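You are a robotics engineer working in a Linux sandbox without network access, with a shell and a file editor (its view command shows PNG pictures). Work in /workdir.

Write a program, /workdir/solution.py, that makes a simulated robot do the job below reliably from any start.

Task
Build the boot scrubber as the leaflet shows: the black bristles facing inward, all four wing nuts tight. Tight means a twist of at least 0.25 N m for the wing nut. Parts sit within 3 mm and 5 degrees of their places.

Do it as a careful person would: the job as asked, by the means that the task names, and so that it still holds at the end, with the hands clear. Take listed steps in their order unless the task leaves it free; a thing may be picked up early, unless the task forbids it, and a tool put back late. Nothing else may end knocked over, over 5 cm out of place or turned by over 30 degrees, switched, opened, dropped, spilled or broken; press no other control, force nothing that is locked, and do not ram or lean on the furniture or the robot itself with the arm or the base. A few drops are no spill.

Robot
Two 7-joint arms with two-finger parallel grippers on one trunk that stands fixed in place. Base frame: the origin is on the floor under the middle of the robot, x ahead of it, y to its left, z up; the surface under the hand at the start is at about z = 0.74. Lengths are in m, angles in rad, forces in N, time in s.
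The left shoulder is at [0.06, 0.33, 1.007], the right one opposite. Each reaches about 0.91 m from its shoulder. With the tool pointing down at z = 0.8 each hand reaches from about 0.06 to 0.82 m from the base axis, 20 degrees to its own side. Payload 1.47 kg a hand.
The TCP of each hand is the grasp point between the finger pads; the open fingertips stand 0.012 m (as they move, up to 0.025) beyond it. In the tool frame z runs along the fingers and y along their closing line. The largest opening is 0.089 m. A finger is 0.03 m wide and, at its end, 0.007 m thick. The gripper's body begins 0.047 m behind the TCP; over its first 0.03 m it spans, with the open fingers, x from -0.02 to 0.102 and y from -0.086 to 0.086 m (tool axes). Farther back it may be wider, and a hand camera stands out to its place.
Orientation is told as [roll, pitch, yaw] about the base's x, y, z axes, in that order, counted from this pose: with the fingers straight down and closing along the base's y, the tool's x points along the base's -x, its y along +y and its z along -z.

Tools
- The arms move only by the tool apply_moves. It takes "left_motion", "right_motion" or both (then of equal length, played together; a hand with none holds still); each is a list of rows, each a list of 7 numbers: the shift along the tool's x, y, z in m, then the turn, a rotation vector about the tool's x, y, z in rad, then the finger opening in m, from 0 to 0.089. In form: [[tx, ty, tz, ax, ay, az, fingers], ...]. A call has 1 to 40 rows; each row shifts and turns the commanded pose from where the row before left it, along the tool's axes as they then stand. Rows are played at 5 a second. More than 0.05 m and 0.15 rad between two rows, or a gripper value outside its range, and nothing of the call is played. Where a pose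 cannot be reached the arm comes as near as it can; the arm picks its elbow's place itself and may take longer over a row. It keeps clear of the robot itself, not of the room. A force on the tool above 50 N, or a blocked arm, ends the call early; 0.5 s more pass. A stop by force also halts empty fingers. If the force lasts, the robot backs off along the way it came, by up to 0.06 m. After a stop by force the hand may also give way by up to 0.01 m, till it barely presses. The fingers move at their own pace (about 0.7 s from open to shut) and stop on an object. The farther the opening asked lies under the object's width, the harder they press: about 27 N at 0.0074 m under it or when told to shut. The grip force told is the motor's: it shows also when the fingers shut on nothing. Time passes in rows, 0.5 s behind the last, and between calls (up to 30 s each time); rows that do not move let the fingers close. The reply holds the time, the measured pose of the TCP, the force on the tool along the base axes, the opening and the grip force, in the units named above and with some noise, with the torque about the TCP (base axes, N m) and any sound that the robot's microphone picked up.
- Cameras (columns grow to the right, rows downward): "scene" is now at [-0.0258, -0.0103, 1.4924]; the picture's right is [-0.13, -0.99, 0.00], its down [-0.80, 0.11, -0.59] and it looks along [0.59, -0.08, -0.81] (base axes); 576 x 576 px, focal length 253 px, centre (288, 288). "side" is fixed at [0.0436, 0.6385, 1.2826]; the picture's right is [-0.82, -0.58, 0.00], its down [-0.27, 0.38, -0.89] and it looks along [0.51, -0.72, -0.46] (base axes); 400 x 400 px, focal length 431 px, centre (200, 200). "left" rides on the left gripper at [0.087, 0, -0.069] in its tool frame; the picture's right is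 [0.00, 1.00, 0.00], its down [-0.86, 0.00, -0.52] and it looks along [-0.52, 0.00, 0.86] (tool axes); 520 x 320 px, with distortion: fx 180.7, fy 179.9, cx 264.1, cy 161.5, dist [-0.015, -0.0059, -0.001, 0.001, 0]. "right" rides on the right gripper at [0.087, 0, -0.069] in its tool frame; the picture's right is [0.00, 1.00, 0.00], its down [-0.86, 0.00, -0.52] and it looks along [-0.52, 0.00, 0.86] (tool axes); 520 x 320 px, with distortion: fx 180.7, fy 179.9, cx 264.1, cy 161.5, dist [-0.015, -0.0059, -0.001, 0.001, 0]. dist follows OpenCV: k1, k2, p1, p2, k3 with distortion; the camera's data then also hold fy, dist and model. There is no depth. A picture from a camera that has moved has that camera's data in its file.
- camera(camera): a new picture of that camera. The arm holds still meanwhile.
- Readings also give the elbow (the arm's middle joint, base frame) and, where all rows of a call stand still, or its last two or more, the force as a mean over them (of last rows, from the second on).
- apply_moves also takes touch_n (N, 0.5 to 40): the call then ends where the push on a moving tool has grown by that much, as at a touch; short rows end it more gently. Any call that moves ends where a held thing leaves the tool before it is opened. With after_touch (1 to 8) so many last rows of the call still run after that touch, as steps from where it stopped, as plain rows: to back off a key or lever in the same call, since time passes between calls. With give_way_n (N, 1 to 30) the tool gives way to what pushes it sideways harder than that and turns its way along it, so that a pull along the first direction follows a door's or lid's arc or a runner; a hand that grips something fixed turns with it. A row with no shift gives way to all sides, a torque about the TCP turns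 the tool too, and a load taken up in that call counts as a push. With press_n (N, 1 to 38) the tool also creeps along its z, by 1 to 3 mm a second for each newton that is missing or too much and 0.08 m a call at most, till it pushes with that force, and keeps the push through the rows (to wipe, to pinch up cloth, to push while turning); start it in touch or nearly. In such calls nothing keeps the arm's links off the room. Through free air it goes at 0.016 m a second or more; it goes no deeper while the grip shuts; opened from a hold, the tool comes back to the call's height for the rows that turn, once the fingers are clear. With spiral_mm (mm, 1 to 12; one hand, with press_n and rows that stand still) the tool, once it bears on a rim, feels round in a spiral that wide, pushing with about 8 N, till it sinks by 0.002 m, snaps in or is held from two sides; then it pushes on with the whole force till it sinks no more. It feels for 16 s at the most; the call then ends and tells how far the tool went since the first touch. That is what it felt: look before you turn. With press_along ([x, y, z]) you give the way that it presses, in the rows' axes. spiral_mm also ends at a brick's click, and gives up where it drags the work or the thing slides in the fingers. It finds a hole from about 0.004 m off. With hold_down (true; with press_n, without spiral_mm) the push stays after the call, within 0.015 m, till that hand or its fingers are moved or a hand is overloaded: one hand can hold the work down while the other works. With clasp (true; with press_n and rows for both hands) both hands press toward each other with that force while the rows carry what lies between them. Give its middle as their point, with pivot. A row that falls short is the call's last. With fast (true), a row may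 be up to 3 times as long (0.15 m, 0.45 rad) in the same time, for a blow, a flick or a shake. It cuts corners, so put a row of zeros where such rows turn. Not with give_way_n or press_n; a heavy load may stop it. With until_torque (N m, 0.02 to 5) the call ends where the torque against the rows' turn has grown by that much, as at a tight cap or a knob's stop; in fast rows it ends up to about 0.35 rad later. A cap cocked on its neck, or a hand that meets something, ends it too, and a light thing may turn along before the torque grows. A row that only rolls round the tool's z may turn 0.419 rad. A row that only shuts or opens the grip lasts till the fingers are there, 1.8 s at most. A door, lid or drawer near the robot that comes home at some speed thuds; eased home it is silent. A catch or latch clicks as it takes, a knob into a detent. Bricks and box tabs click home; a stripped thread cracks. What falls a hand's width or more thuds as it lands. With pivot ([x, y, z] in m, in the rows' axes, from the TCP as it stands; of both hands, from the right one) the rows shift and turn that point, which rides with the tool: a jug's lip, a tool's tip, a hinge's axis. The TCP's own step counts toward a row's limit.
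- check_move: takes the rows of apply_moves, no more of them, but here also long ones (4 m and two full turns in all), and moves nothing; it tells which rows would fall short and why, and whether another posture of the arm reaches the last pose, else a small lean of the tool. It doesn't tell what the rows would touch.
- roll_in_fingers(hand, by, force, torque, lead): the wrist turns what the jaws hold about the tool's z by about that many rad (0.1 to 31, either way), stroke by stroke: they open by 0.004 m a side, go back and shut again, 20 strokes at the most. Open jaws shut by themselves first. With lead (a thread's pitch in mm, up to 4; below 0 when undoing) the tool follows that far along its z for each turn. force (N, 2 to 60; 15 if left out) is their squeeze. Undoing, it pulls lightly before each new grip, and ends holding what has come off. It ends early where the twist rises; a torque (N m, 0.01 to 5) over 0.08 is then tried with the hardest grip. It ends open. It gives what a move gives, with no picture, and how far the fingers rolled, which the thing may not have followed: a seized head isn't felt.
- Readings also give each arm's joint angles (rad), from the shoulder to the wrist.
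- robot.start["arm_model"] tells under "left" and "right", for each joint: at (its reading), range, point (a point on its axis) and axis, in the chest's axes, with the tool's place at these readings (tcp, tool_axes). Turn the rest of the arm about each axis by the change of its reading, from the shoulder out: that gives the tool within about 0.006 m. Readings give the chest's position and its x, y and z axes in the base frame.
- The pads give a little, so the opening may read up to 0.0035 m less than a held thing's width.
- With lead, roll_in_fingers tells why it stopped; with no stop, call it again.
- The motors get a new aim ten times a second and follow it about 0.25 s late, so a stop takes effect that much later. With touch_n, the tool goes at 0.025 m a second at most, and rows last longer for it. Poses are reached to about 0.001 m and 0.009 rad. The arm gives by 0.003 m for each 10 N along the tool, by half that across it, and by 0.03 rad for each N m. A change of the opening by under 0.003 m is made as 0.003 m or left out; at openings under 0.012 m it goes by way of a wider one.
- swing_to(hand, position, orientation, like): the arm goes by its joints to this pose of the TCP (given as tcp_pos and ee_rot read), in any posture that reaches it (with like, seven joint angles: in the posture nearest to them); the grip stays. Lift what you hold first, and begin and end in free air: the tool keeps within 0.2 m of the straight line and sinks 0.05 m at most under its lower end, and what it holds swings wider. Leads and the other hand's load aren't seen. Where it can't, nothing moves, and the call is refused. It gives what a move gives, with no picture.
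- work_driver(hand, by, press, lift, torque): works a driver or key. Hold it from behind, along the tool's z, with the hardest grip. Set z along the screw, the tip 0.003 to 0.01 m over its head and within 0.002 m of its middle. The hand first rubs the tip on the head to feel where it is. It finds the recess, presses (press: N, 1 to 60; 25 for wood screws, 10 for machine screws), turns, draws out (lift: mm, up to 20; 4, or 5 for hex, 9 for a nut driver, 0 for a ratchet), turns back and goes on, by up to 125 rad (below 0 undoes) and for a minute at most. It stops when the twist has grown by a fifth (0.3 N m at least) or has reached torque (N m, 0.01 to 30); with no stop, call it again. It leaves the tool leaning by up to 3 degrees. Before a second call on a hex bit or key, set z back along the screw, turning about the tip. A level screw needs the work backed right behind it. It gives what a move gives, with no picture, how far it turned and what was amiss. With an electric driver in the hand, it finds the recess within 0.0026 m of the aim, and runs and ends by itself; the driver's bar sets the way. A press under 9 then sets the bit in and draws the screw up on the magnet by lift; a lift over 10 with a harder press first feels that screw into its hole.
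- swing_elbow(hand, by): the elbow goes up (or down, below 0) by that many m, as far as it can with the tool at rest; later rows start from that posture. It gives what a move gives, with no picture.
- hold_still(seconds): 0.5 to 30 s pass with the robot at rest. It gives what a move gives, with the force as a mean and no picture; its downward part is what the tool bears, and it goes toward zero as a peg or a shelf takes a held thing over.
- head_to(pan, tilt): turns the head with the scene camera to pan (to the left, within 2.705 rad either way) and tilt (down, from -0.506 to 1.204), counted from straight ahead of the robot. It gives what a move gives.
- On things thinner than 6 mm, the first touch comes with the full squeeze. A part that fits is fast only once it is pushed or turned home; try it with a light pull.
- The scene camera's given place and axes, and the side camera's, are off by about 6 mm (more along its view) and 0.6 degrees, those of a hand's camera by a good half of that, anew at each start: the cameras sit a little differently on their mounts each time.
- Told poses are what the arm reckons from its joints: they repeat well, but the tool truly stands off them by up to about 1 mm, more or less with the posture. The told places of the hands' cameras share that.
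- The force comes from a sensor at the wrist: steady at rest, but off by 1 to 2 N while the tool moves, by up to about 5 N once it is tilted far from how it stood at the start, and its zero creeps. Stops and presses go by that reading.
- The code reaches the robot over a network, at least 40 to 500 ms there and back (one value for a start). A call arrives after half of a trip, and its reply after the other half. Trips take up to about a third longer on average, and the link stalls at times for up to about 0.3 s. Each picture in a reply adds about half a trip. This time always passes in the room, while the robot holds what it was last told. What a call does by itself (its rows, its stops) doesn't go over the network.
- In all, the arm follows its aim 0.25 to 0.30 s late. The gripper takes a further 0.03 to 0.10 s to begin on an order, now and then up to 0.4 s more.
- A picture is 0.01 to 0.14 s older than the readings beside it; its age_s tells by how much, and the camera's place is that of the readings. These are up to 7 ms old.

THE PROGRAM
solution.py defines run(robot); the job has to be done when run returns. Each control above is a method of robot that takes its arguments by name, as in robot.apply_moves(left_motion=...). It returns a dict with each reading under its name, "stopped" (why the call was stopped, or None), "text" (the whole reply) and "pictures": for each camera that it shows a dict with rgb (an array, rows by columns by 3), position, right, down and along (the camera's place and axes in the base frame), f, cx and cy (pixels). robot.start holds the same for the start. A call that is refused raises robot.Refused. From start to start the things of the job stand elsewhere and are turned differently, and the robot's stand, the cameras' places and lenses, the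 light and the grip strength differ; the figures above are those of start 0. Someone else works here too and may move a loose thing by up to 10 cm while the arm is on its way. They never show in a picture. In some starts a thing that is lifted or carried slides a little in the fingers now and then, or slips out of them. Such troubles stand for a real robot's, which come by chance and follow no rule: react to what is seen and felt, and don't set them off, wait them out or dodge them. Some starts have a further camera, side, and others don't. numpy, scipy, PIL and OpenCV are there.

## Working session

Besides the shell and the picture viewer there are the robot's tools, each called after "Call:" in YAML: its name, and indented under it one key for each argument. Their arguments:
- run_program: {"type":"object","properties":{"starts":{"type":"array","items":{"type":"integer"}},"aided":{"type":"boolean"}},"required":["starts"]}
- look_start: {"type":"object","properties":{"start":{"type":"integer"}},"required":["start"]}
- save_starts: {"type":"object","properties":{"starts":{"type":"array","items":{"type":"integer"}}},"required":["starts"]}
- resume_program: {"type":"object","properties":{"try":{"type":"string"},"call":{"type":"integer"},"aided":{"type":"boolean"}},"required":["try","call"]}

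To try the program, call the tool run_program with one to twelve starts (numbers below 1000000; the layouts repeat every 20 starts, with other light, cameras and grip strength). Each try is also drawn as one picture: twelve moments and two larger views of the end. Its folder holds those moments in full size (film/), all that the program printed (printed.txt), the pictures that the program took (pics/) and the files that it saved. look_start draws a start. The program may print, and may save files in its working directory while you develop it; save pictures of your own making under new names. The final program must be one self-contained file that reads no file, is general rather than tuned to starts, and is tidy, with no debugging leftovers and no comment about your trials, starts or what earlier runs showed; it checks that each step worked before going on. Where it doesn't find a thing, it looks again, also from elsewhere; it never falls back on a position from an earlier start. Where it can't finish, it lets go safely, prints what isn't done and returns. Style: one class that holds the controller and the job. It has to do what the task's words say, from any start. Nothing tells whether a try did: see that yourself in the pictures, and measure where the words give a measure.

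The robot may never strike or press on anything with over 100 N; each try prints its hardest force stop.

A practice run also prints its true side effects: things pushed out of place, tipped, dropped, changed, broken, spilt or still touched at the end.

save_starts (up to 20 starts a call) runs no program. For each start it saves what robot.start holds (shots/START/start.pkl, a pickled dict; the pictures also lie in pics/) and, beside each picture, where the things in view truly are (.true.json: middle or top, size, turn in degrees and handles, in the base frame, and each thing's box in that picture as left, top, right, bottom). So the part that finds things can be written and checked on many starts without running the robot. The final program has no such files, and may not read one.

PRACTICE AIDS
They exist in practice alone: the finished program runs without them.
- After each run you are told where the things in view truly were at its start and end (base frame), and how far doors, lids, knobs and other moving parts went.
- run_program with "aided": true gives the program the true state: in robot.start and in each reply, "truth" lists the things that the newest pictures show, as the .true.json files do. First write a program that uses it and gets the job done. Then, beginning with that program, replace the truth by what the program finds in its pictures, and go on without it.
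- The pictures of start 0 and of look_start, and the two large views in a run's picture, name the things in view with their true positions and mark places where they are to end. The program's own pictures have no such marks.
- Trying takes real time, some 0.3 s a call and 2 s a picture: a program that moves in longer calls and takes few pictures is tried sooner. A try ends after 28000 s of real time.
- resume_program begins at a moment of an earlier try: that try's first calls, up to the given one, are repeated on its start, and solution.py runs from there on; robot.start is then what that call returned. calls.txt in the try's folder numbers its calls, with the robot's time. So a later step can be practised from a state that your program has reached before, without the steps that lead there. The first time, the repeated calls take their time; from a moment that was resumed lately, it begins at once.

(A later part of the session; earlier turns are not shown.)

```bash
cd /workdir/dev; cat src/30_search.py src/40_plan.py
```

```text
# ---------------------------------------------------------------- finding things

INSIDE, HALO = 150, 60              # points by which a pose is judged, on the thing and beside it


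def colours(view):
    """Log brightness, red over blue and green over blue of every pixel."""
    logs = np.log(cv2.GaussianBlur(view.rgb, (0, 0), 0.7) + 6)
    return logs.mean(2), logs[..., 0] - logs[..., 2], logs[..., 1] - logs[..., 2]


def against_bench(view, expected):
    """Brightness, redness and yellowness of every pixel, measured against the bench round it."""
    light, red, green = colours(view)
    warm = (red > 0.22) & (light > 3.0)
    if (warm & (expected == BENCH)).sum() > 500:
        warm &= expected == BENCH
    usual, abstain = [], np.indices(warm[4::8, 4::8].shape).sum(0) % 3 * 9 - 9     # evens out in a median
    for values, fallback in ((light, 4.6), (red, 0.56), (green - 0.6 * red, 0.0)):
        middle = np.median(values[warm]) if warm.any() else fallback
        coarse = np.where(warm[4::8, 4::8], values[4::8, 4::8], middle + abstain)
        coarse = ndimage.gaussian_filter(ndimage.median_filter(coarse, 13), 1.5)
        usual.append(cv2.resize(coarse.astype(np.float32), warm.shape[::-1]))
    return light - usual[0], red / np.maximum(usual[1], 0.25), green - 0.6 * red - usual[2]


def tint_odds(view, expected):
    """The log likelihood of each look at every pixel."""
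    light, redness, yellow = against_bench(view, expected)
    tints = list(TINTS)
    if (expected == PLATE).sum() > 300:
        light1, red1, yellow1 = (np.median(c[expected == PLATE]) for c in (light, redness, yellow))
        tints.append((PLATE, 1.0, light1, 0.35, red1, 0.0, 0.14, yellow1, 0.025))
    odds = np.full((UNSEEN + 1, *light.shape), 0.5, np.float32)
    for look, share, light1, spread1, red1, slope, spread2, yellow1, spread3 in tints:
        off = ((light - light1) / spread1) ** 2 + ((redness - red1 - slope * (light - light1)) / spread2) ** 2
        off = 1 / (1 + (off + ((yellow - yellow1) / spread3) ** 2) / 5) ** 2
        odds[look] += share / (spread1 * spread2 * spread3) * off * off
    grain = cv2.GaussianBlur(abs(light - cv2.GaussianBlur(light, (0, 0), 1.5)), (0, 0), 2.5)
    odds[FIBRE] *= np.clip(grain / 0.05, 0.3, 2) ** 2
    odds[ROOM] = odds[[BLACK, METAL, PLATE, PAPER]].max(0)
    return np.log(odds)


def evidence(view, model, bench, things):
    """For each look of the model: how much better it explains a pixel than what is known already."""
    expected = expected_looks(view, bench, things)
    if view.tints is None:
        view.tints = tint_odds(view, expected)
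    known = np.take_along_axis(view.tints, expected[None].astype(int), 0)[0]
    known = np.where(expected == METAL, np.maximum(known, view.tints[MIRROR]), known)
    border = cv2.morphologyEx(expected, cv2.MORPH_GRADIENT, np.ones((5, 5), np.uint8)) > 0
    ceiling = np.where(border | (expected == ROOM) | (expected == PAPER), 0.8, 3)
    gains = np.zeros((PAPER + 1, *expected.shape), np.float32)
    for look in {*model.skin.looks, *[MIRROR] * (METAL in model.skin.looks)}:
        gains[look] = np.clip(view.tints[look] - known, -3, ceiling) * (expected != UNSEEN)
    gains[:, [0, -1]] = gains[:, :, [0, -1]] = 0
    return Record(view=view, gains=gains)


def sights(model, directions=300):
    """For viewing directions all round: an even choice of the skin points seen, and a halo of points just beside them."""
    if model.sights is None:
        steps = np.arange(directions)
        height, angle = 1 - (2 * steps + 1) / directions, steps * np.pi * (3 - 5 ** 0.5)
        rays = np.c_[np.sqrt(1 - height ** 2)[:, None] * np.c_[np.cos(angle), np.sin(angle)], height]
        hide = model.skin
        beside = hide.points + hide.normals * (0.003 + model.size[0] / 25)
        chosen, areas = [], []
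        for ray in rays:
            seen = hide.areas * np.maximum(hide.normals @ ray, 0)
            seen[seen > 0] *= ~hidden(hide.points[seen > 0], ray * 10, model.solids)
            clear = ~hidden(beside - ray, ray * 1000, model.solids) * (1.01 - abs(hide.normals @ ray))
            chosen.append(np.r_[spread_over(seen, INSIDE), spread_over(clear, HALO) + len(beside)])
            areas.append(seen.sum() / INSIDE)
        chosen = np.array(chosen)
        model.sights = Record(rays=rays.astype(np.float32), chosen=chosen % len(beside), areas=np.array(areas),
                              points=np.vstack([hide.points, beside]).astype(np.float32)[chosen])
    return model.sights


def spread_over(weights, count):
    total = np.cumsum(weights)
    return np.searchsorted(total, (np.arange(count) + 0.5) / count * total[-1])


def match(clues, model, places, distances):
    """How well each pose explains the pictures: the summed gain, and the area it was summed over."""
    table, total, covered = sights(model), 0, 0
    axes, origins = places[:, :3, :3].astype(np.float32), places[:, :3, 3].astype(np.float32)
    for clue, usual in zip(clues, distances):
        camera = clue.view.place.astype(np.float32)
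        eye = np.einsum("nij,ni->nj", axes, camera[:3, 3] - origins) - model.middle.astype(np.float32)
        sight = unit(eye)
        direction = (sight @ table.rays.T).argmax(1)
        chosen = table.chosen[direction]
        points = table.points[direction] @ (axes.transpose(0, 2, 1) @ camera[:3, :3])
        points += ((origins - camera[:3, 3]) @ camera[:3, :3])[:, None]
        looks = model.skin.looks[chosen]
        if METAL in model.skin.looks:
            rise = (2 * (sight @ model.skin.normals.T) * (axes[:, 2] @ model.skin.normals.T)
                    - (sight * axes[:, 2]).sum(1)[:, None])
            mirrors = (np.take_along_axis(rise, chosen, 1) < -0.05) & (np.arange(INSIDE + HALO) < INSIDE)
            looks = np.where((looks == METAL) & mirrors, MIRROR, looks)
        depth = np.maximum(points[..., 2], 0.005)
        pixel = [(points[..., k] / depth * float(clue.view.focal[k]) + float(clue.view.centre[k] + 0.5))
                 .clip(0, clue.gains.shape[2 - k] - 1).astype(np.int32) for k in (0, 1)]
        gains = clue.gains[looks, pixel[1], pixel[0]]
        area = table.areas[direction] * (usual / np.linalg.norm(eye, axis=1)) ** 2
        total += (gains[:, :INSIDE].sum(1) - gains[:, INSIDE:].clip(0).sum(1) * INSIDE / HALO) * area
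        covered += (gains[:, :INSIDE] != 0).sum(1) * area
    return total, covered


def guess_places(clues, model, attitudes, floors, near, radius, rng):
    """Poses in those attitudes, on those floors, each with a point of its skin on a pixel that favours it."""
    count = len(attitudes)
    axes = Rotation.from_rotvec(np.outer(rng.uniform(0, 2 * np.pi, count), UP)).as_matrix() @ attitudes
    heights = floors - (axes[:, 2] @ model.corners.T).min(1)
    spots = []
    for clue in clues:
        best = cv2.blur(clue.gains.max(0), (2, 2))
        pixels = np.argwhere(best > 1.2)[:, ::-1]
        inside = np.linalg.norm(ground(clue.view, pixels, near[2])[:, :2] - near[:2], axis=1) < radius
        if inside.sum() > 3:
            spots.append((clue.view, pixels[inside]))
    if not spots:
        return np.zeros((0, 4, 4))
    candidates = rng.integers(len(model.skin.points), size=(count, 4))
    facing = np.einsum("nj,nkj->nk", axes[:, 2], model.skin.normals[candidates]).argmax(1)
    anchors = np.einsum("nij,nj->ni", axes, model.skin.points[candidates[np.arange(count), facing]])
    places = np.tile(np.eye(4), (count, 1, 1))
    places[:, :3, :3] = axes
    for k, (view, pixels) in enumerate(spots):
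        part = slice(k, None, len(spots))
        chosen = pixels[rng.integers(len(pixels), size=len(heights[part]))]
        places[part, :3, 3] = ground(view, chosen, heights[part] + anchors[part, 2]) - anchors[part]
    return places


def climb(clues, model, places, freedom, rng, lines=40):
    """Improves the best of the poses by ever smaller random steps; freedom holds the six step sizes."""
    middle = np.median(places[:, :3, 3], axis=0)
    distances = [np.linalg.norm(clue.view.place[:3, 3] - middle) for clue in clues]
    marks = np.concatenate([match(clues, model, places[k:k + 2000], distances)[0] for k in range(0, len(places), 2000)])
    brood = 8 * np.count_nonzero(freedom)
    for scale in 0.72 ** np.arange(10):
        places = places[np.argsort(-marks)[:max(3, round(lines * scale))]]
        steps = rng.normal(size=(len(places), brood, 6)) * freedom * scale
        steps *= rng.random(steps.shape) < 0.6
        steps[:, 0] = 0
        steps, young = steps.reshape(-1, 6), np.repeat(places, brood, 0)
        centres = young[:, :3, :3] @ model.middle + young[:, :3, 3] + steps[:, :3]
        young[:, :3, :3] = spin(np.outer(steps[:, 5], UP)) @ young[:, :3, :3] @ spin(steps[:, 3:] * (1, 1, 0))
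        young[:, :3, 3] = centres - young[:, :3, :3] @ model.middle
        sunk = TABLE - 0.002 - (young[:, 2, :3] @ model.corners.T).min(1) - young[:, 2, 3]
        young[:, 2, 3] += np.maximum(sunk, 0)
        marks, areas = match(clues, model, young, distances)
        best = marks.reshape(-1, brood).argmax(1) + brood * np.arange(len(places))
        places, marks, areas = young[best], marks[best], areas[best]
    best = marks.argmax()
    return Record(place=places[best], mark=marks[best] / len(clues) * 1e6, quality=marks[best] / (areas[best] + 1e-9))


def locate(views, kind, near, radius, bench, others, rng, floors, loose=False):
    """The best pose for a thing of that kind round a point: upright on one of the floors or, if loose, in any way."""
    model, count = SHAPES[kind], 8000 if loose else 3000
    clues = [evidence(view, model, bench, others) for view in views]
    attitudes, floors = np.tile(np.eye(3), (count, 1, 1)), rng.choice(floors, count)
    step, turn = model.size[0] / 12, 0.2 if model.size[0] > 0.1 else 0.5
    freedom = np.array([step, step, step / 2, 0.35, 0.6 * turn, turn]) * (1, 1, loose, loose, loose, 1)
    if loose:
        astray = rng.normal(size=(count, 3)) * (rng.random((count, 1)) < 0.4) * (0.6, 0.3, 0)
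        attitudes = spin(astray) @ rng.choice(model.attitudes, count)
    places = guess_places(clues, model, attitudes, floors, near, radius, rng)
    middles = places[:, :3, :3] @ model.middle + places[:, :3, 3]
    places = places[(inside_bench(bench, middles) > 0) & (at_hand(middles) | (kind == "leaflet"))]
    return climb(clues, model, places, freedom, rng) if len(places) else None


def find_hand_brush(view):
    """The pose of the red hand brush, which has no part in the job, if the picture shows it."""
    light, red, green = colours(view)
    groups, _ = ndimage.label((red - green > 0.9) & (light > 2.8))
    sizes = np.bincount(groups.ravel(), minlength=2)[1:]
    if sizes.max() < 100:
        return None
    points = ground(view, np.argwhere(groups == 1 + sizes.argmax())[:, ::-1], TABLE + 0.06)[:, :2]
    along = np.linalg.svd(points - points.mean(0), full_matrices=False)[2][0]
    return flat(*(points.min(0) + points.max(0)) / 2, TABLE, np.arctan2(along[1], along[0]))


def inside_bench(bench, points):
    """How far within the bench's outline the points lie."""
    return (bench.offsets[2:] - points @ bench.normals[2:].T).min(-1)


def find_bench(view):
    """The bench top as a solid: the rectangle round the wood-coloured part of its plane."""
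    x, y = np.meshgrid(np.arange(0, 1.4, 0.005), np.arange(-1.2, 1.2, 0.005), indexing="ij")
    light, red, _ = colours(view)
    warm = sample(((red > 0.22) & (light > 3.4)).astype(np.float32), project(view, np.dstack([x, y, x * 0 + TABLE])))
    warm = cv2.morphologyEx((warm > 0.5).astype(np.uint8), cv2.MORPH_CLOSE, np.ones((5, 5), np.uint8))
    groups, count = ndimage.label(cv2.morphologyEx(warm, cv2.MORPH_OPEN, np.ones((21, 21), np.uint8)))
    sizes = np.bincount(groups.ravel(), minlength=2)
    top = np.isin(groups, 1 + np.flatnonzero(sizes[1:] > 0.3 * sizes[1:].max()))
    if not count:
        return None
    outline = cv2.boxPoints(cv2.minAreaRect(np.c_[x[top], y[top]].astype(np.float32) * 1000))
    outline = outline - unit(outline - outline.mean(0)) * 20.0
    return prism(outline.astype(float), TABLE * 1000 - 1, TABLE * 1000, BENCH)


# ---------------------------------------------------------------- planning

BOTH_WAYS = (0, np.pi)
FLIP = pose(axes=HAND_DOWN)
MEETING = (0.46, 0, 0.96)           # where one hand passes a part to the other
PARKED = (-0.62, -0.86, 0.0, 2.49, 0.0, 1.52, -2.2)     # the joints of an arm that is out of the way, its elbow high
SHORT = "out of reach"              # how a reply tells that the arm fell short
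TOPS = {"frame": 0.012, "peg board": 0.008, "rest": 0.004}      # where other things can stand on these
THREAD = 0.008                      # how far a nut runs down its stud, from the first turn to the side brush
SPANNER, CLEAR = 0.022, 0.052       # openings at which the fingers push a nut's wings round, and pass them by
TIGHT = 0.45                        # the twist that a nut is pulled to, in N m
# Per kind, in the order of the leaflet. seats: the poses in the frame's axes by which each place can be taken.
# entry: how far above its seat a part first meets the frame; home: from where on it is guided and may be let go.
# anchor: the point to hold it by; offsets: other places along it. tips: how far the fingertips stay above its foot.
# spare, slack: the extra opening to take it and to let it go. axes: those of its own that the fingers can close
# along, the one for mounting first. landings: tilts in degrees from which it falls upright, or a step nearer to that.
PARTS = {
    "sole brush": Record(
        seats=[[flat(0, y, 0.012, yaw) for yaw in BOTH_WAYS] for y in (-0.031, 0.031)], entry=0.020, home=0.011,
        anchor=(0, 0, 0.014), offsets=(0, 0.02, -0.02, 0.04, -0.04), tips=(0.021, 0.003), spare=0.024, slack=0.008,
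        axes=(1, 2), landings=(0, 25, 45, 90, 125)),
    "mud bar": Record(
        seats=[[flat(-0.110, 0, 0.012, yaw + np.pi / 2) for yaw in BOTH_WAYS]], entry=0.050, home=0.024,
        anchor=(0, 0, 0.0225), offsets=(0, 0.018, -0.018, 0.036, -0.036), tips=(0.017, 0.026), spare=0.026,
        slack=0.008, axes=(1, 2), landings=(0,)),
    "side brush": Record(
        seats=[[flat(0, -0.105, 0.052)], [flat(0, 0.105, 0.052, np.pi)]], entry=0.056, home=0.028,
        anchor=(0, 0.01, 0.02), offsets=(0, 0.02, -0.02, 0.068, -0.068), tips=(0.006, 0.016, 0.028), spare=0.026,
        slack=0.014, axes=(1, 2), landings=(0, 15, 30)),
    "wing nut": Record(
        seats=[[flat(x, y, 0.092 + THREAD, yaw) for yaw in np.arange(12) * np.pi / 6]
               for x in (-0.065, 0.065) for y in (-0.105, 0.105)], entry=0.008, home=0.004,
        anchor=(0, 0, 0.015), offsets=(0,), tips=(0.004, 0.007, 0.010), spare=0.014, slack=0.013,
        axes=(0, 1), landings=(0, 15, 30, 90, 140)),
}


def middle_of(thing):
    return carry(thing.place, SHAPES[thing.kind].middle)


def right_way_up(kind, place):
    """The mud bar and the side brush are the same upside down."""
    if kind in ("mud bar", "side brush") and place[2, 2] < 0:
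        return place @ pose((0, 0, SHAPES[kind].size[2]), np.diag([-1.0, 1.0, -1.0]))
    return place


def laid_flat(kind, place):
    """The pose nearest to this one in which the thing lies on the bench with one of its axes plumb."""
    model, axis = SHAPES[kind], np.abs(place[2, :3]).argmax()
    axes = spin(swing(place[:3, axis] * np.sign(place[2, axis]), UP)) @ place[:3, :3]
    level = pose(carry(place, model.middle) - axes @ model.middle, axes)
    return shifted(level, UP * (TABLE - carry(level, model.corners)[:, 2].min()))


def shoulder(hand):
    return np.array([0.06, 0.33 * SIDE[hand], 1.007])


def at_hand(points):
    """Whether one of the arms can get at these points of the bench."""
    return np.min([np.linalg.norm((points - shoulder(hand))[..., :2], axis=-1) for hand in SIDE], axis=0) < 0.77


def arm_terms(hand, tool):
    """The wrist's place as seen from the shoulder, the tool's lean and yaw, and the twist of the last joint."""
    wrist = carry(tool, -0.247 * UP) - shoulder(hand)
    heading, lean = np.arctan2(wrist[1], wrist[0]), swing(-UP, tool[:3, 2])
    ahead = spin(-lean) @ -tool[:3, 0]
    twist = (SIDE[hand] * (np.arctan2(ahead[1], ahead[0]) - heading) + 0.15) % (2 * np.pi) - 0.15
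    return Record(wrist=wrist, radius=np.hypot(*wrist[:2]), limit=np.sqrt(max(0.642 ** 2 - wrist[2] ** 2, 0)) + 0.076,
                  outward=unit(wrist * (1, 1, 0)), lean=lean, twist=twist, yaw=heading + SIDE[hand] * twist)


def upright_tool(hand, point, twist):
    """The tool pointing down at a point, with that twist of the last joint."""
    yaw = np.arctan2(*(point - shoulder(hand))[1::-1]) + SIDE[hand] * twist
    return pose(point, spin(UP * yaw) @ HAND_DOWN)


def strain(hand, tool):
    """How awkward a pose is for the arm; infinite where it is out of reach or would straighten the wrist."""
    arm = arm_terms(hand, tool)
    if not (0.24 < arm.radius < arm.limit and 0.1 < arm.twist < 5.9 and arm.outward[0] > 0.2
            and tool[:3, 2] @ arm.outward < 0.3 + 2 * max(arm.radius - 0.5, 0)):
        return np.inf
    return (40 * max(arm.radius - arm.limit + 0.025, 0) + 3 * max(abs(arm.twist - 3) - 2.5, 0)
            + 2 * np.linalg.norm(arm.lean) + 3 * max(-SIDE[hand] * tool[1, 3], 0))


def within_reach(hand, tool):
    arm = arm_terms(hand, tool)
    return shifted(tool, arm.outward * (np.clip(arm.radius, 0.25, arm.limit + 0.003) - arm.radius))


def eased(steps):
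    """Shares of a way that set off and arrive gently, none more than 1 / steps beyond the one before."""
    count = int(np.pi / 2 * steps) + 1
    return (1 - np.cos(np.pi * np.arange(1, count + 1) / count)) / 2


def line(start, goal, step):
    """Poses on the shortest way from start to goal."""
    shift, turn = goal[:3, 3] - start[:3, 3], Rotation.from_matrix(goal[:3, :3] @ start[:3, :3].T).as_rotvec()
    return [pose(start[:3, 3] + s * shift, spin(s * turn) @ start[:3, :3])
            for s in eased(np.divide(gap(start, goal), (step, 0.1)).max())]


def route(hand, start, goal, step, turn):
    """Poses from start to goal that keep the last joint within its range."""
    one, two = arm_terms(hand, start), arm_terms(hand, goal)
    angle = abs(two.yaw - one.yaw) + np.linalg.norm(two.lean - one.lean)
    return [pose(start[:3, 3] * (1 - s) + goal[:3, 3] * s,
                 spin(one.lean * (1 - s) + two.lean * s) @ spin(UP * (one.yaw * (1 - s) + two.yaw * s)) @ HAND_DOWN)
            for s in eased(max(gap(start, goal)[0] / step, angle / turn))]


def rows_through(start, poses, width, longest=(0.048, 0.145)):
    """Rows that lead the tool through the poses; a step that is too long for one row is split."""
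    rows = []
    for a, b in zip([start, *poses], poses):
        count = int(np.divide(gap(a, b), longest).max()) + 1
        step = inverse(a) @ b
        turn = Rotation.from_matrix(step[:3, :3]).as_rotvec() / count
        rows += [[*(step[:3, 3] / count @ spin(turn * k)).tolist(), *turn.tolist(), float(np.clip(width, 0, 0.089))]
                 for k in range(count)]
    return rows


def cloud_of(things):
    return np.vstack([carry(thing.place, SHAPES[thing.kind].cloud) for thing in things]).astype(np.float32)


def fence(bench):
    """Points on two upright planes a little beyond the bench's ends, where walls may stand."""
    x, z = np.mgrid[0:0.9:0.04, TABLE:1.3:0.04].reshape(2, -1)
    return np.vstack([np.c_[x, (offset + 0.13 - normal[0] * x) / normal[1], z]
                      for normal, offset in zip(bench.normals, bench.offsets) if abs(normal[1]) > 0.7]).astype(np.float32)


def room_for(solids, place, cloud, floor=True):
    """How far the solids, put at that place, keep from the cloud's points and the bench; 0.03 at most."""
    local = carry(inverse(place).astype(np.float32), cloud)
    room = 0.03
    for solid in solids:
        low, high = solid.corners.min(0) - room, solid.corners.max(0) + room
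        near = local[(local[:, 2] > low[2]) & (local[:, 2] < high[2])]
        near = near[np.all((near > low) & (near < high), 1)]
        room = min(room, -depth_in(solid, near).max(initial=-1))
        if floor:
            room = min(room, carry(place, solid.corners)[:, 2].min() - TABLE)
    return room


def crowding(tool, width, cloud):
    """The cost of having the hand at a pose: none with room to spare, infinite where it would run into something."""
    solids = hand_solids(round(width * 1000))
    fingers, body = room_for(solids[:4], tool, cloud, False), room_for(solids[4:], tool, cloud)
    if fingers < -0.002 or body < 0.001:
        return np.inf
    return 400 * max(0.005 - fingers, 0) + 150 * max(0.015 - body, 0)


def roomiest(options, width, cloud):
    """The cheapest option once the crowding at its last pose is counted in, or None."""
    best = Record(cost=np.inf)
    for option in sorted(options, key=lambda option: option.cost)[:80]:
        if option.cost >= best.cost:
            break
        option.cost += crowding(option.poses[-1], width, cloud) / 2
        best = min(best, option, key=lambda option: option.cost)
    return best if best.cost < np.inf else None


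def approaches(thing):
    """Ways to bring the hand to a thing: its pose at the point of the pinch, the thing's axis it closes along, a cost."""
    part, place = PARTS[thing.kind], thing.place
    leans, slides = (0, 0.2, -0.2, 0.4, -0.4), (0,)
    if tilt(place) > 0.5 and 0 in part.axes:
        leans, slides = (*leans, 0.6, -0.6), (0, 0.007, -0.007)
    for axis, flip, lean, offset, slide in itertools.product(part.axes, (1, -1), leans, part.offsets, slides):
        own = place[:3, axis] * flip
        for closing in [own] * int(abs(own[2]) < 0.72) + [unit(own * (1, 1, 0))] * int(0.08 < abs(own[2]) < 0.45):
            approach = spin(closing * lean) @ unit(closing * closing[2] - UP)
            base = pose(carry(place, np.add(part.anchor, (offset, 0, 0))),
                        np.c_[np.cross(closing, approach), closing, approach])
            yield base @ pose((slide, 0, 0)), axis, 45 * abs(offset) + 60 * abs(slide) + abs(lean) + 0.3 * (closing is not own)


def grasps(thing):
    """The ways to take a thing: the tool's pose, the thing's pose in the shut hand, its width there, and a cost."""
    part, place = PARTS[thing.kind], thing.place
    cloud = carry(place, np.vstack([SHAPES[thing.kind].cloud, SHAPES[thing.kind].seams.points]))
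    for base, axis, cost in approaches(thing):
        local = carry(inverse(base), cloud)
        window = local[abs(local[:, 0]) < 0.015]
        corner = 0.013 * abs(base[2, 0]) + (np.ptp(window[:, 1]) / 2 + 0.01) * abs(base[2, 1])
        room = base[2, 3] - carry(base, window)[:, 2].min() - corner
        for rank, tips in enumerate(part.tips):
            tips = np.clip(room - 0.008, 0.001, tips) if tilt(place) > 0.3 and not rank else tips
            depth = (room - tips) / -base[2, 2]
            pinched = window[window[:, 2] < depth - 0.002, 1]
            width = np.ptp(pinched) if len(pinched) > 3 else 0
            if not 0.003 < width < 0.075 or axis == 0 and depth < 0.003:
                continue
            shut = nudged(base, np.array([0, (pinched.min() + pinched.max()) / 2, depth - fingertip(width), 0, 0, 0]))
            tip = pose((0, 0, fingertip(width)))
            for askew, spare in itertools.product((0, 0.18, -0.18), (part.spare, part.spare / 2)):
                yield Record(tool=shut @ tip @ pose(axes=spin((askew, 0, 0))) @ pose((0, 0, -0.006 * bool(askew)))
                             @ inverse(tip), hold=inverse(shut) @ place, width=width, axis=axis, low=tips < 0.002,
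                             opening=min(width + spare, 0.089), bite=depth - window[:, 2].min(),
                             cost=cost + 0.7 * rank + 8 * abs(askew) + 0.6 * (spare < part.spare))
```

```bash
cd /workdir/dev; sed -n 1,420p src/50_job.py
```

```text
# ---------------------------------------------------------------- the controller and the job

class Scrubber:
    def __init__(self, robot):
        self.robot = robot
        self.readings = dict(robot.start)
        self.rng = np.random.default_rng(0)
        self.corrections = {name: np.zeros(6) for name in ("scene", "left", "right")}
        self.bench = self.frame = None
        self.things = []                # everything believed to be on the bench; seat is set once a part is mounted
        self.frame_sure = False
        self.parked = set()
        self.misses = []                # tool poses at which a grasp came to nothing
        self.ruled_out = []             # points at which something looked like a part but could not be taken
        self.last_seen = shoulder("right")      # where a loose part was last seen; a search begins there

    # ------------------------------------------------------------ moving

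    def call(self, control, **arguments):
        reply = getattr(self.robot, control)(**arguments)
        self.readings.update(reply)
        return reply

    def tool(self, hand):
        axes = Rotation.from_euler("xyz", self.readings[hand + "_ee_rot"]).as_matrix() @ HAND_DOWN
        return pose(self.readings[hand + "_tcp_pos"], axes)

    def width(self, hand):
        return self.readings[hand + "_width"]

    def play(self, hand, rows, **options):
        """Plays the rows; gives the reason if they were cut short."""
        self.parked.discard(hand)
        for first in range(0, len(rows), 40):
            reply = self.call("apply_moves", **{hand + "_motion": rows[first:first + 40]}, **options)
            if reply["stopped"] or SHORT in reply["text"]:
                return reply["stopped"] or SHORT
        return None

    def follow(self, hand, poses, opening, **options):
        return self.play(hand, rows_through(self.tool(hand), [*poses, poses[-1]], opening), **options)

    def glide(self, hand, goal, opening, step=0.02, **options):
        return self.follow(hand, line(self.tool(hand), goal, step), opening, **options)

    def settle(self, hand, goal, opening):
        """Works off what is left between the tool and the goal."""
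        for _ in range(2):
            distance, angle = gap(self.tool(hand), goal)
            if distance < 0.001 and angle < 0.011 or self.glide(hand, goal, opening):
                return

    def fingers(self, hand, opening):
        self.play(hand, [[0, 0, 0, 0, 0, 0, float(np.clip(opening, 0, 0.089))]])

    def can_follow(self, hand, goals):
        """Whether the arm can pass through these poses."""
        self.take_turn(hand)
        poses = [self.tool(hand)]
        for goal in goals:
            *way, last = route(hand, poses[-1], goal, 0.35, 1.2)
            poses += [*(within_reach(hand, point) for point in way), last]
        rows = rows_through(poses[0], poses[1:], self.width(hand), np.inf)
        try:
            return "short" not in self.robot.check_move(**{hand + "_motion": rows})["text"]
        except self.robot.Refused:
            return False

    def cloud(self, without=None):
        """Points of all that a hand has to keep clear of."""
        return np.vstack([cloud_of([thing for thing in self.things if thing is not without]), fence(self.bench)])

    def travel(self, hand, goal, opening, held=None):
        """Goes up, across and down to the goal, high enough to clear everything with the hand and what it holds.
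        Tells whether it got there."""
        start, cloud = self.tool(hand), self.cloud(held) if self.things else np.zeros((0, 3))
        solids = hand_solids(round(1000 * (self.width(hand) if held else max(opening, self.width(hand)))))

        def room(tool):
            loads = [shifted(tool @ held.hold, -UP * sag) for sag in (0, 0.02)] if held else []
            return min(room_for(solids, tool, cloud[::2]), 1, *(room_for(SHAPES[held.kind].hull, q, cloud) for q in loads))

        for height in np.arange(min(start[2, 3], goal[2, 3]), 1.16, 0.012):
            over = [within_reach(hand, shifted(end, UP * max(height - end[2, 3], 0))) for end in (start, goal)]
            if all(room(within_reach(hand, tool)) > 0.016 for tool in [over[0], *route(hand, *over, 0.04, 0.4)]):
                break
        poses = [start]
        for corner in (*over, goal):
            if max(gap(poses[-1], corner)) > 0.0005:
                *way, last = route(hand, poses[-1], corner, 0.035 if held else 0.045, 0.13)
                poses += [*(within_reach(hand, tool) for tool in way), last]
        poses = poses[1:] or [goal]
        while poses and self.follow(hand, poses, opening) == SHORT:
            poses = poses[np.argmin([np.dot(gap(self.tool(hand), tool), (1, 0.2)) for tool in poses]) + 1:]
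        if not held:
            self.raise_elbow(hand)
        return np.all(np.less(gap(self.tool(hand), goal), (0.02, 0.2)))

    def raise_elbow(self, hand):
        """Left to itself the elbow sinks outward, toward walls and the ends of the joints' ranges."""
        elbow, wrist = self.readings[hand + "_elbow"] - shoulder(hand), arm_terms(hand, self.tool(hand)).wrist
        if abs(unit(np.cross(wrist, elbow))[2]) > 0.4:
            self.call("swing_elbow", hand=hand, by=0.3)

    def park(self, hand):
        """Draws the hand back and up, then swings the arm aside."""
        if hand in self.parked:
            return
        arm, aside = arm_terms(hand, self.tool(hand)), upright_tool(hand, (0.24, 0.48 * SIDE[hand], 1.05), 0.9)
        ahead = spin(UP * np.clip(np.arcsin(arm.outward[1]), -0.45, 0.45))[:, 0]
        self.travel(hand, upright_tool(hand, shoulder(hand) + 0.38 * ahead, np.clip(arm.twist, 0.6, 5.4)), 0.06)
        try:
            self.call("swing_to", hand=hand, position=aside[:3, 3].tolist(), like=list(PARKED),
                      orientation=Rotation.from_matrix(aside[:3, :3] @ HAND_DOWN).as_euler("xyz").tolist())
        except self.robot.Refused:
            self.travel(hand, aside, 0.06)
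        self.parked.add(hand)

    def take_turn(self, hand):
        self.park(OTHER[hand])

    # ------------------------------------------------------------ seeing

    def look(self, camera):
        view = make_view(camera, self.robot.camera(camera=camera)["pictures"][camera], self.corrections[camera])
        if camera in SIDE:
            mask_hand(view, self.tool(camera), self.width(camera))
        return view

    def look_at_bench(self, tilt_down=0.95):
        for hand in sorted(SIDE, key=lambda hand: -SIDE[hand] * self.tool(hand)[1, 3]):
            self.park(hand)
        self.call("head_to", pan=0.0, tilt=tilt_down)
        return self.look("scene")

    def look_from(self, hand, point, twist=None):
        """A picture with the hand as near above the point as reach and room allow."""
        now, cloud = arm_terms(hand, self.tool(hand)).twist, self.cloud()
        twists = sorted(np.arange(0.4, 5.7, 0.4), key=lambda t: abs(t - (now if twist is None else twist)))
        for rise, twist in itertools.product(np.arange(0, 0.25, 0.03), twists[:5]):
            tool = within_reach(hand, upright_tool(hand, point + UP * rise, twist))
            if room_for(hand_solids(70), tool, cloud) > 0.02:
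                break
        self.take_turn(hand)
        self.travel(hand, tool, 0.07)
        return self.look(hand)

    def look_round(self, hand, point, height, count=2):
        """Pictures of a point from several sides."""
        now = arm_terms(hand, self.tool(hand)).twist
        far = within_reach(hand, upright_tool(hand, point + UP * height, now))
        first = 0.6 if np.linalg.norm(far[:2, 3] - point[:2]) > 0.03 else np.clip(now, 0.6, 5.4)
        views = []
        for k in range(count):
            twist = first + (1.4 if first < 3 else -1.4) * k
            aside = upright_tool(hand, point, twist)[:3, 1] * 0.03 * (-1) ** k
            views.append(self.look_from(hand, point + aside + UP * height, twist))
        return views

    def floors_near(self, point, others, loose):
        """Heights at which something near that point could rest."""
        tops = [thing.place[2, 3] + TOPS[thing.kind] for thing in others if thing.kind in TOPS
                and np.linalg.norm(cloud_of([thing])[:, :2] - point[:2], axis=1).min() < 0.05]
        if loose and others:
            cloud = cloud_of(others)
            near = cloud[(np.linalg.norm(cloud[:, :2] - point[:2], axis=1) < 0.09) & (cloud[:, 2] < TABLE + 0.11), 2]
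            tops += [*self.rng.choice(near, 6)] if len(near) else []
        return np.array([TABLE] * max(len(tops), 1) + tops)

    def add_thing(self, kind, place):
        self.things.append(Record(kind=kind, place=right_way_up(kind, place), seat=None, hand=None, hold=None))
        return self.things[-1]

    def loose(self, kind):
        return [thing for thing in self.things if thing.kind == kind and thing.seat is None]

    def forget(self, things):
        self.things = [thing for thing in self.things if not any(thing is other for other in things)]

    def spot(self, views, kinds, loose=False):
        """Notes where things of these kinds seem to be, the most convincing first."""
        kinds = list(kinds)
        while kinds:
            finds = {kind: locate(views, kind, np.array([0.55, 0, TABLE + 0.02]), 0.9, self.bench, self.things,
                                  self.rng, [TABLE + 0.004 * (kind == "mud bar")], loose) for kind in dict.fromkeys(kinds)}
            finds = {kind: find for kind, find in finds.items() if find and find.quality > 0.5}
            if not finds:
                return
            kind = max(finds, key=lambda kind: finds[kind].quality)
            self.add_thing(kind, finds[kind].place)
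            kinds.remove(kind)

    def measure_frame(self, hand, known):
        """Measures the frame from several sides, and with it how the hand's camera sits on its mount."""
        middle = middle_of(self.frame) * (1, 1, 0)
        stops = [(0.5, -0.09, 0.06, 0.93), (1.8, -0.02, -0.09, 0.98), (3.1, 0.0, 0.0, 0.91), (4.4, -0.08, -0.03, 0.91),
                 (5.6, -0.03, 0.09, 0.99)]
        views = [self.look_from(hand, middle + (x, y * SIDE[hand], z), twist) for twist, x, y, z in stops]
        guesses, spread = [self.frame.place], [0.002, 0.002, 0.0004, 0.001, 0.001, 0.005]
        if not known:
            others = [thing for thing in self.things if thing is not self.frame and thing.seat is None]
            find = locate(views, "frame", middle + UP * TABLE, 0.25, self.bench, others, self.rng, [TABLE])
            if not find:
                return False
            guesses, spread = [find.place, find.place @ flat(-0.0252, 0, 0, np.pi)], [0.01, 0.01, *spread[2:5], 0.05]
        fits = [fit_edges(views, SHAPES["frame"], guess, spread, (12, 8, 5, 3, 2, 1.5), self.loose_brushes(),
                          (self.corrections[hand], [0.004, 0.004, 0.006, 0.008, 0.008, 0.008])) for guess in guesses]
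        place, support, correction = max(fits, key=lambda fit: fit[1])
        if support < 0.6:
            return False
        self.move_frame(place)
        self.corrections[hand], self.frame_sure = correction, True
        return True

    def loose_brushes(self):
        return [thing for thing in self.things if "brush" in thing.kind]

    def move_frame(self, place):
        for thing in self.things:
            if thing.seat is not None:
                thing.place = place @ inverse(self.frame.place) @ thing.place
        self.frame.place = place

    def survey(self):
        """Finds the bench and all that is on it, and sets the three cameras right by the frame."""
        for tilt_down in (0.95, 0.85, 1.05):
            view = self.look_at_bench(tilt_down)
            self.bench, self.things = find_bench(view), []
            if not self.bench:
                continue
            self.spot([view], ["leaflet"])
            self.spot([view], ["frame"])
            self.frame = next(iter(self.loose("frame")), None)
            if self.frame and self.measure_frame("left", False) and self.measure_frame("right", True):
                break
        else:
            raise RuntimeError("the frame was not found")
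        view = self.look_at_bench(tilt_down)
        self.corrections["scene"] = fit_edges([view], SHAPES["frame"], self.frame.place, np.zeros(6), (12, 8, 5, 3, 1.5),
                                              mount=(np.zeros(6), [0.006, 0.006, 0.012, 0.012, 0.012, 0.012]))[2]
        self.bench, self.things = find_bench(view) or self.bench, [self.frame]
        if (place := find_hand_brush(view)) is not None:
            self.add_thing("hand brush", place)
        for kinds in (["leaflet"], ["sole brush", "side brush"] * 2, ["peg board"], ["rest with bar"]):
            self.spot([view], kinds)
        for rest in self.loose("rest with bar"):
            rest.kind = "rest"
            self.add_thing("mud bar", shifted(rest.place, UP * 0.004))
        self.spot([view], ["wing nut"] * 4)

    def recognise(self, views, thing, radius, guesses):
        """The pose in which the close views show the thing, within that radius of its believed place, if they do."""
        kind, model, near = thing.kind, SHAPES[thing.kind], middle_of(thing)
        others = [other for other in self.things if other is not thing]
        screens = [other for other in others if other.kind not in ("leaflet", "wing nut")]
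        taken = self.ruled_out + [middle_of(other) for other in others if other.kind == kind and other.seat is not None]
        step = model.size[0] / 40 + 0.002

        def fitted(guess):
            plumb = np.abs(guess[2, :3]) > 0.9998
            loose = not plumb.any()
            spread = np.r_[np.where(plumb, 0.002, step + 0.001 * loose), np.where(plumb, 0.1, 0.15 * loose)]
            place, support, _ = fit_edges(views, model, guess, spread, (7, 4, 2.5, 1.5), screens, in_sight=0.45)
            middle = carry(place, model.middle)
            away = np.linalg.norm(middle - near)
            support *= all(np.linalg.norm(middle - point) > 0.015 for point in taken)
            return Record(kind=kind, place=place, support=support, merit=support - 0.07 * loose - 1.5 * away)

        fits, tried = [fit for fit in map(fitted, guesses) if fit.support > 0.6], []
        for _ in range(3):
            finds = [locate(views, kind, near, radius, self.bench, others + tried, self.rng,
                            self.floors_near(near, others, loose), loose) for loose in (False, True)]
            fresh = [fitted(find.place) for find in finds if find and find.quality > 0.4]
            best = max(fits + fresh, key=lambda fit: fit.merit, default=None)
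            if best and best.support > 0.5:
                rivals = [best.place @ pose((x, 0, 0)) for x in (-1.5 * step, 1.5 * step)]
                rivals += [level for level in [laid_flat(kind, best.place)] if gap(level, best.place)[0] < 0.008]
                best = max([best, *map(fitted, rivals)], key=lambda fit: fit.merit + 0.02 * (fit is best))
                return right_way_up(kind, best.place)
            if not fresh:
                break
            tried.append(max(fresh, key=lambda fit: fit.merit))
        return None

    def nearer_hand(self, point):
        return min(SIDE, key=lambda hand: np.linalg.norm(point - shoulder(hand)))

    def inspect(self, thing, hand=None):
        """Looks closely where the thing should be, and round it. Tells whether it is there, and notes how it lies."""
        hand = hand or self.nearer_hand(middle_of(thing))
        if self.look_for(thing, hand, 0.05):
            return True
        return self.look_for(thing, hand, 0.16) and self.look_for(thing, self.nearer_hand(middle_of(thing)), 0.04)

    def look_for(self, thing, hand, radius):
        point, length = middle_of(thing), SHAPES[thing.kind].size[0]
        views = self.look_round(hand, point, 0.02 + 0.6 * radius + 0.35 * length)
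        guesses = [thing.place]
        for other in self.loose("peg board") + self.loose("rest"):
            if np.linalg.norm(middle_of(other) - point) < 0.17:
                self.track(other, views, 0.02)
        if np.linalg.norm(point - middle_of(self.frame)) < 0.17:
            self.frame_sure = self.track_frame(views)
            seats = [self.frame.place @ local for seat in self.free_seats(thing.kind) for local in PARTS[thing.kind].seats[seat]]
            guesses += [seat for seat in seats if gap(seat, thing.place)[0] < 0.04 and gap(seat, thing.place)[1] < 1.6]
        place = self.recognise(views, thing, radius + length / 3, guesses)
        if place is not None:
            thing.place = place
            self.forget([other for other in self.loose(thing.kind) if other is not thing
                         and np.linalg.norm(middle_of(other) - middle_of(thing)) < 0.02])
        return place is not None

    def searches(self, kind):
        """Ever more thorough looks for a loose part: from the head, then from close by all over the bench."""
        for shift in (0, 0.07):
            self.spot([self.look_at_bench()], [kind] * 2, loose=bool(shift))
            yield
            points = [np.array([x + shift, y + shift, TABLE]) for x in (0.29, 0.47, 0.65) for y in np.arange(-0.7, 0.7, 0.2)]
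            points = [point for point in points if inside_bench(self.bench, point) > -0.03]
            first = self.nearer_hand(self.last_seen)
            for point in sorted(points, key=lambda q: np.linalg.norm(q - self.last_seen) + (self.nearer_hand(q) != first)):
                thing = self.add_thing(kind, pose(point))
                if not self.look_for(thing, self.nearer_hand(point), 0.16):
                    self.forget([thing])
                yield
            self.ruled_out = []

    def find(self, kind, latest):
        """A loose part of that kind, seen from close by: the one that was handled last, if it is still about."""
        if latest:
            if self.inspect(latest, latest.hand):
                return latest
            self.forget([latest])
            self.spot([self.look_at_bench()], [kind], loose=True)
        for _ in itertools.chain([None], self.searches(kind)):
            while self.loose(kind):
                plans = [(self.plan_mounting(thing, False), thing) for thing in self.loose(kind)]
                plan, thing = min(plans, key=lambda pair: pair[0].cost if pair[0] else np.inf)
                if self.inspect(thing, plan and plan.hand):
                    return thing
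                self.forget([thing])
        raise RuntimeError(f"no loose {kind} was found")

    def track(self, thing, views, limit=0.008):
        """Follows small shifts of a lying thing in new pictures. Tells whether it is still there."""
        level = np.abs(thing.place[2, :3])
        spread = np.r_[0.003 * (1 - level) + 0.0003, 0.05 * level + 0.003]
        if thing.kind == "mud bar":     # its ends hardly show from above
            spread[0] = 0.0002
        screens = [other for other in self.things if other is not thing and other.kind not in ("leaflet", "wing nut")]
        place, support, _ = fit_edges(views, SHAPES[thing.kind], thing.place, spread, (900 * limit, 7, 3, 1.5), screens)
        if support < 0.5 or gap(place, thing.place)[0] > limit:
            return False
        thing.place = place
        return True

    def measure_hold(self, hand, thing, view):
        """Measures how the thing sits in the fingers, where it may have slid or swung. Tells whether it is seen there."""
        if abs(self.width(hand) - thing.width) > 0.004:
            return False
        tool, model = self.tool(hand), SHAPES[thing.kind]
        held, closing = tool @ thing.hold, np.abs(thing.hold[1, :3])
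        if thing.kind == "mud bar" and closing[1] > 0.9:        # seen edge-on, it shows only where it is across the fingers
            thing.place = fit_edges([view], model, held, [0, 0.0005, 0, 0, 0, 0.003])[0]
            thing.hold = inverse(tool) @ thing.place
            return True
        pinch = tool @ pose((0, 0, fingertip(thing.width) - 0.008))

        def merit(fit):
            return fit[1] - 3 * gap(fit[0], held)[0]

        steady = np.r_[0.0002 + 0.003 * np.abs(held[2, :3]), np.full(3, 0.002)]
        fits = [fit_edges([view], model, shifted(held, -UP * sag), steady, (8, 4, 2.5, 1.5))[:2]
                for sag in (0, 0.006, 0.012, 0.019, -0.005)]
        if max(fits, key=merit)[1] < 0.75:
            free = np.r_[0.003 - 0.0027 * closing, 0.004 + 0.04 * closing]
            for shift, sag, swung in itertools.product((0, 0.008, -0.008, 0.02, -0.02), (0, 0.009, 0.02),
                                                       (0, 0.1, -0.1, 0.25, -0.25)):
                guess = pinch @ pose((shift, 0, sag), spin((0, swung, 0))) @ inverse(pinch) @ held
                place, support, _ = fit_edges([view], model, guess, free, (10, 5, 2.5, 1.5))
                fits.append((place, support - 0.15))
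        place, support = max(fits, key=merit)
        if support < 0.45:
            return False
        thing.place, thing.hold = place, inverse(tool) @ place
        return True

    def track_frame(self, views):
        """Follows small shifts of the frame in new pictures. Tells whether it is still there."""
        screens, best = [thing for thing in self.things if thing.kind in PARTS], (None, 0)
        for x, y, yaw in sorted(itertools.product((0, 0.008, -0.008), (0, 0.008, -0.008), (0, 0.05, -0.05)), key=np.count_nonzero):
            fit = fit_edges(views, SHAPES["frame"], self.frame.place @ flat(x, y, 0, yaw), [0.002, 0.002, 0, 0, 0, 0.006],
                            (6, 3, 1.5), screens)
            best = max(best, fit, key=lambda fit: fit[1])
            if best[1] > 0.68:
                break
        if best[1] > 0.5:
            self.move_frame(best[0])
        return best[1] > 0.5

    # ------------------------------------------------------------ choosing grasps

    def free_seats(self, kind):
        taken = [thing.seat for thing in self.things if thing.kind == kind]
        return [seat for seat in range(len(PARTS[kind].seats)) if seat not in taken]

    def cheapest(self, thing, follow_up, check=True):
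        """The cheapest grasp together with what follow_up makes of it: a record with a cost and poses, or None."""
        cloud, sequels, best = self.cloud(thing), {}, Record(cost=np.inf)
        cloud = cloud[np.linalg.norm(cloud - middle_of(thing), axis=1) < 0.35]
        options = [(grasp.cost + strain(hand, grasp.tool), hand, grasp) for grasp in grasps(thing) for hand in SIDE]
        for cost, hand, grasp in sorted(options, key=lambda option: option[0]):
            key = hand, grasp.hold.tobytes()
            if cost >= best.cost or sequels.get(key, True) is None:
                continue
            cost += crowding(grasp.tool, grasp.opening, cloud)
            cost += sum(1.5 for miss in self.misses if np.all(np.less(gap(miss, grasp.tool), (0.0025, 0.1))))
            if cost < best.cost and key not in sequels:
                sequels[key] = follow_up(hand, grasp)
            if cost < best.cost and sequels[key] and cost + sequels[key].cost < best.cost and (
```

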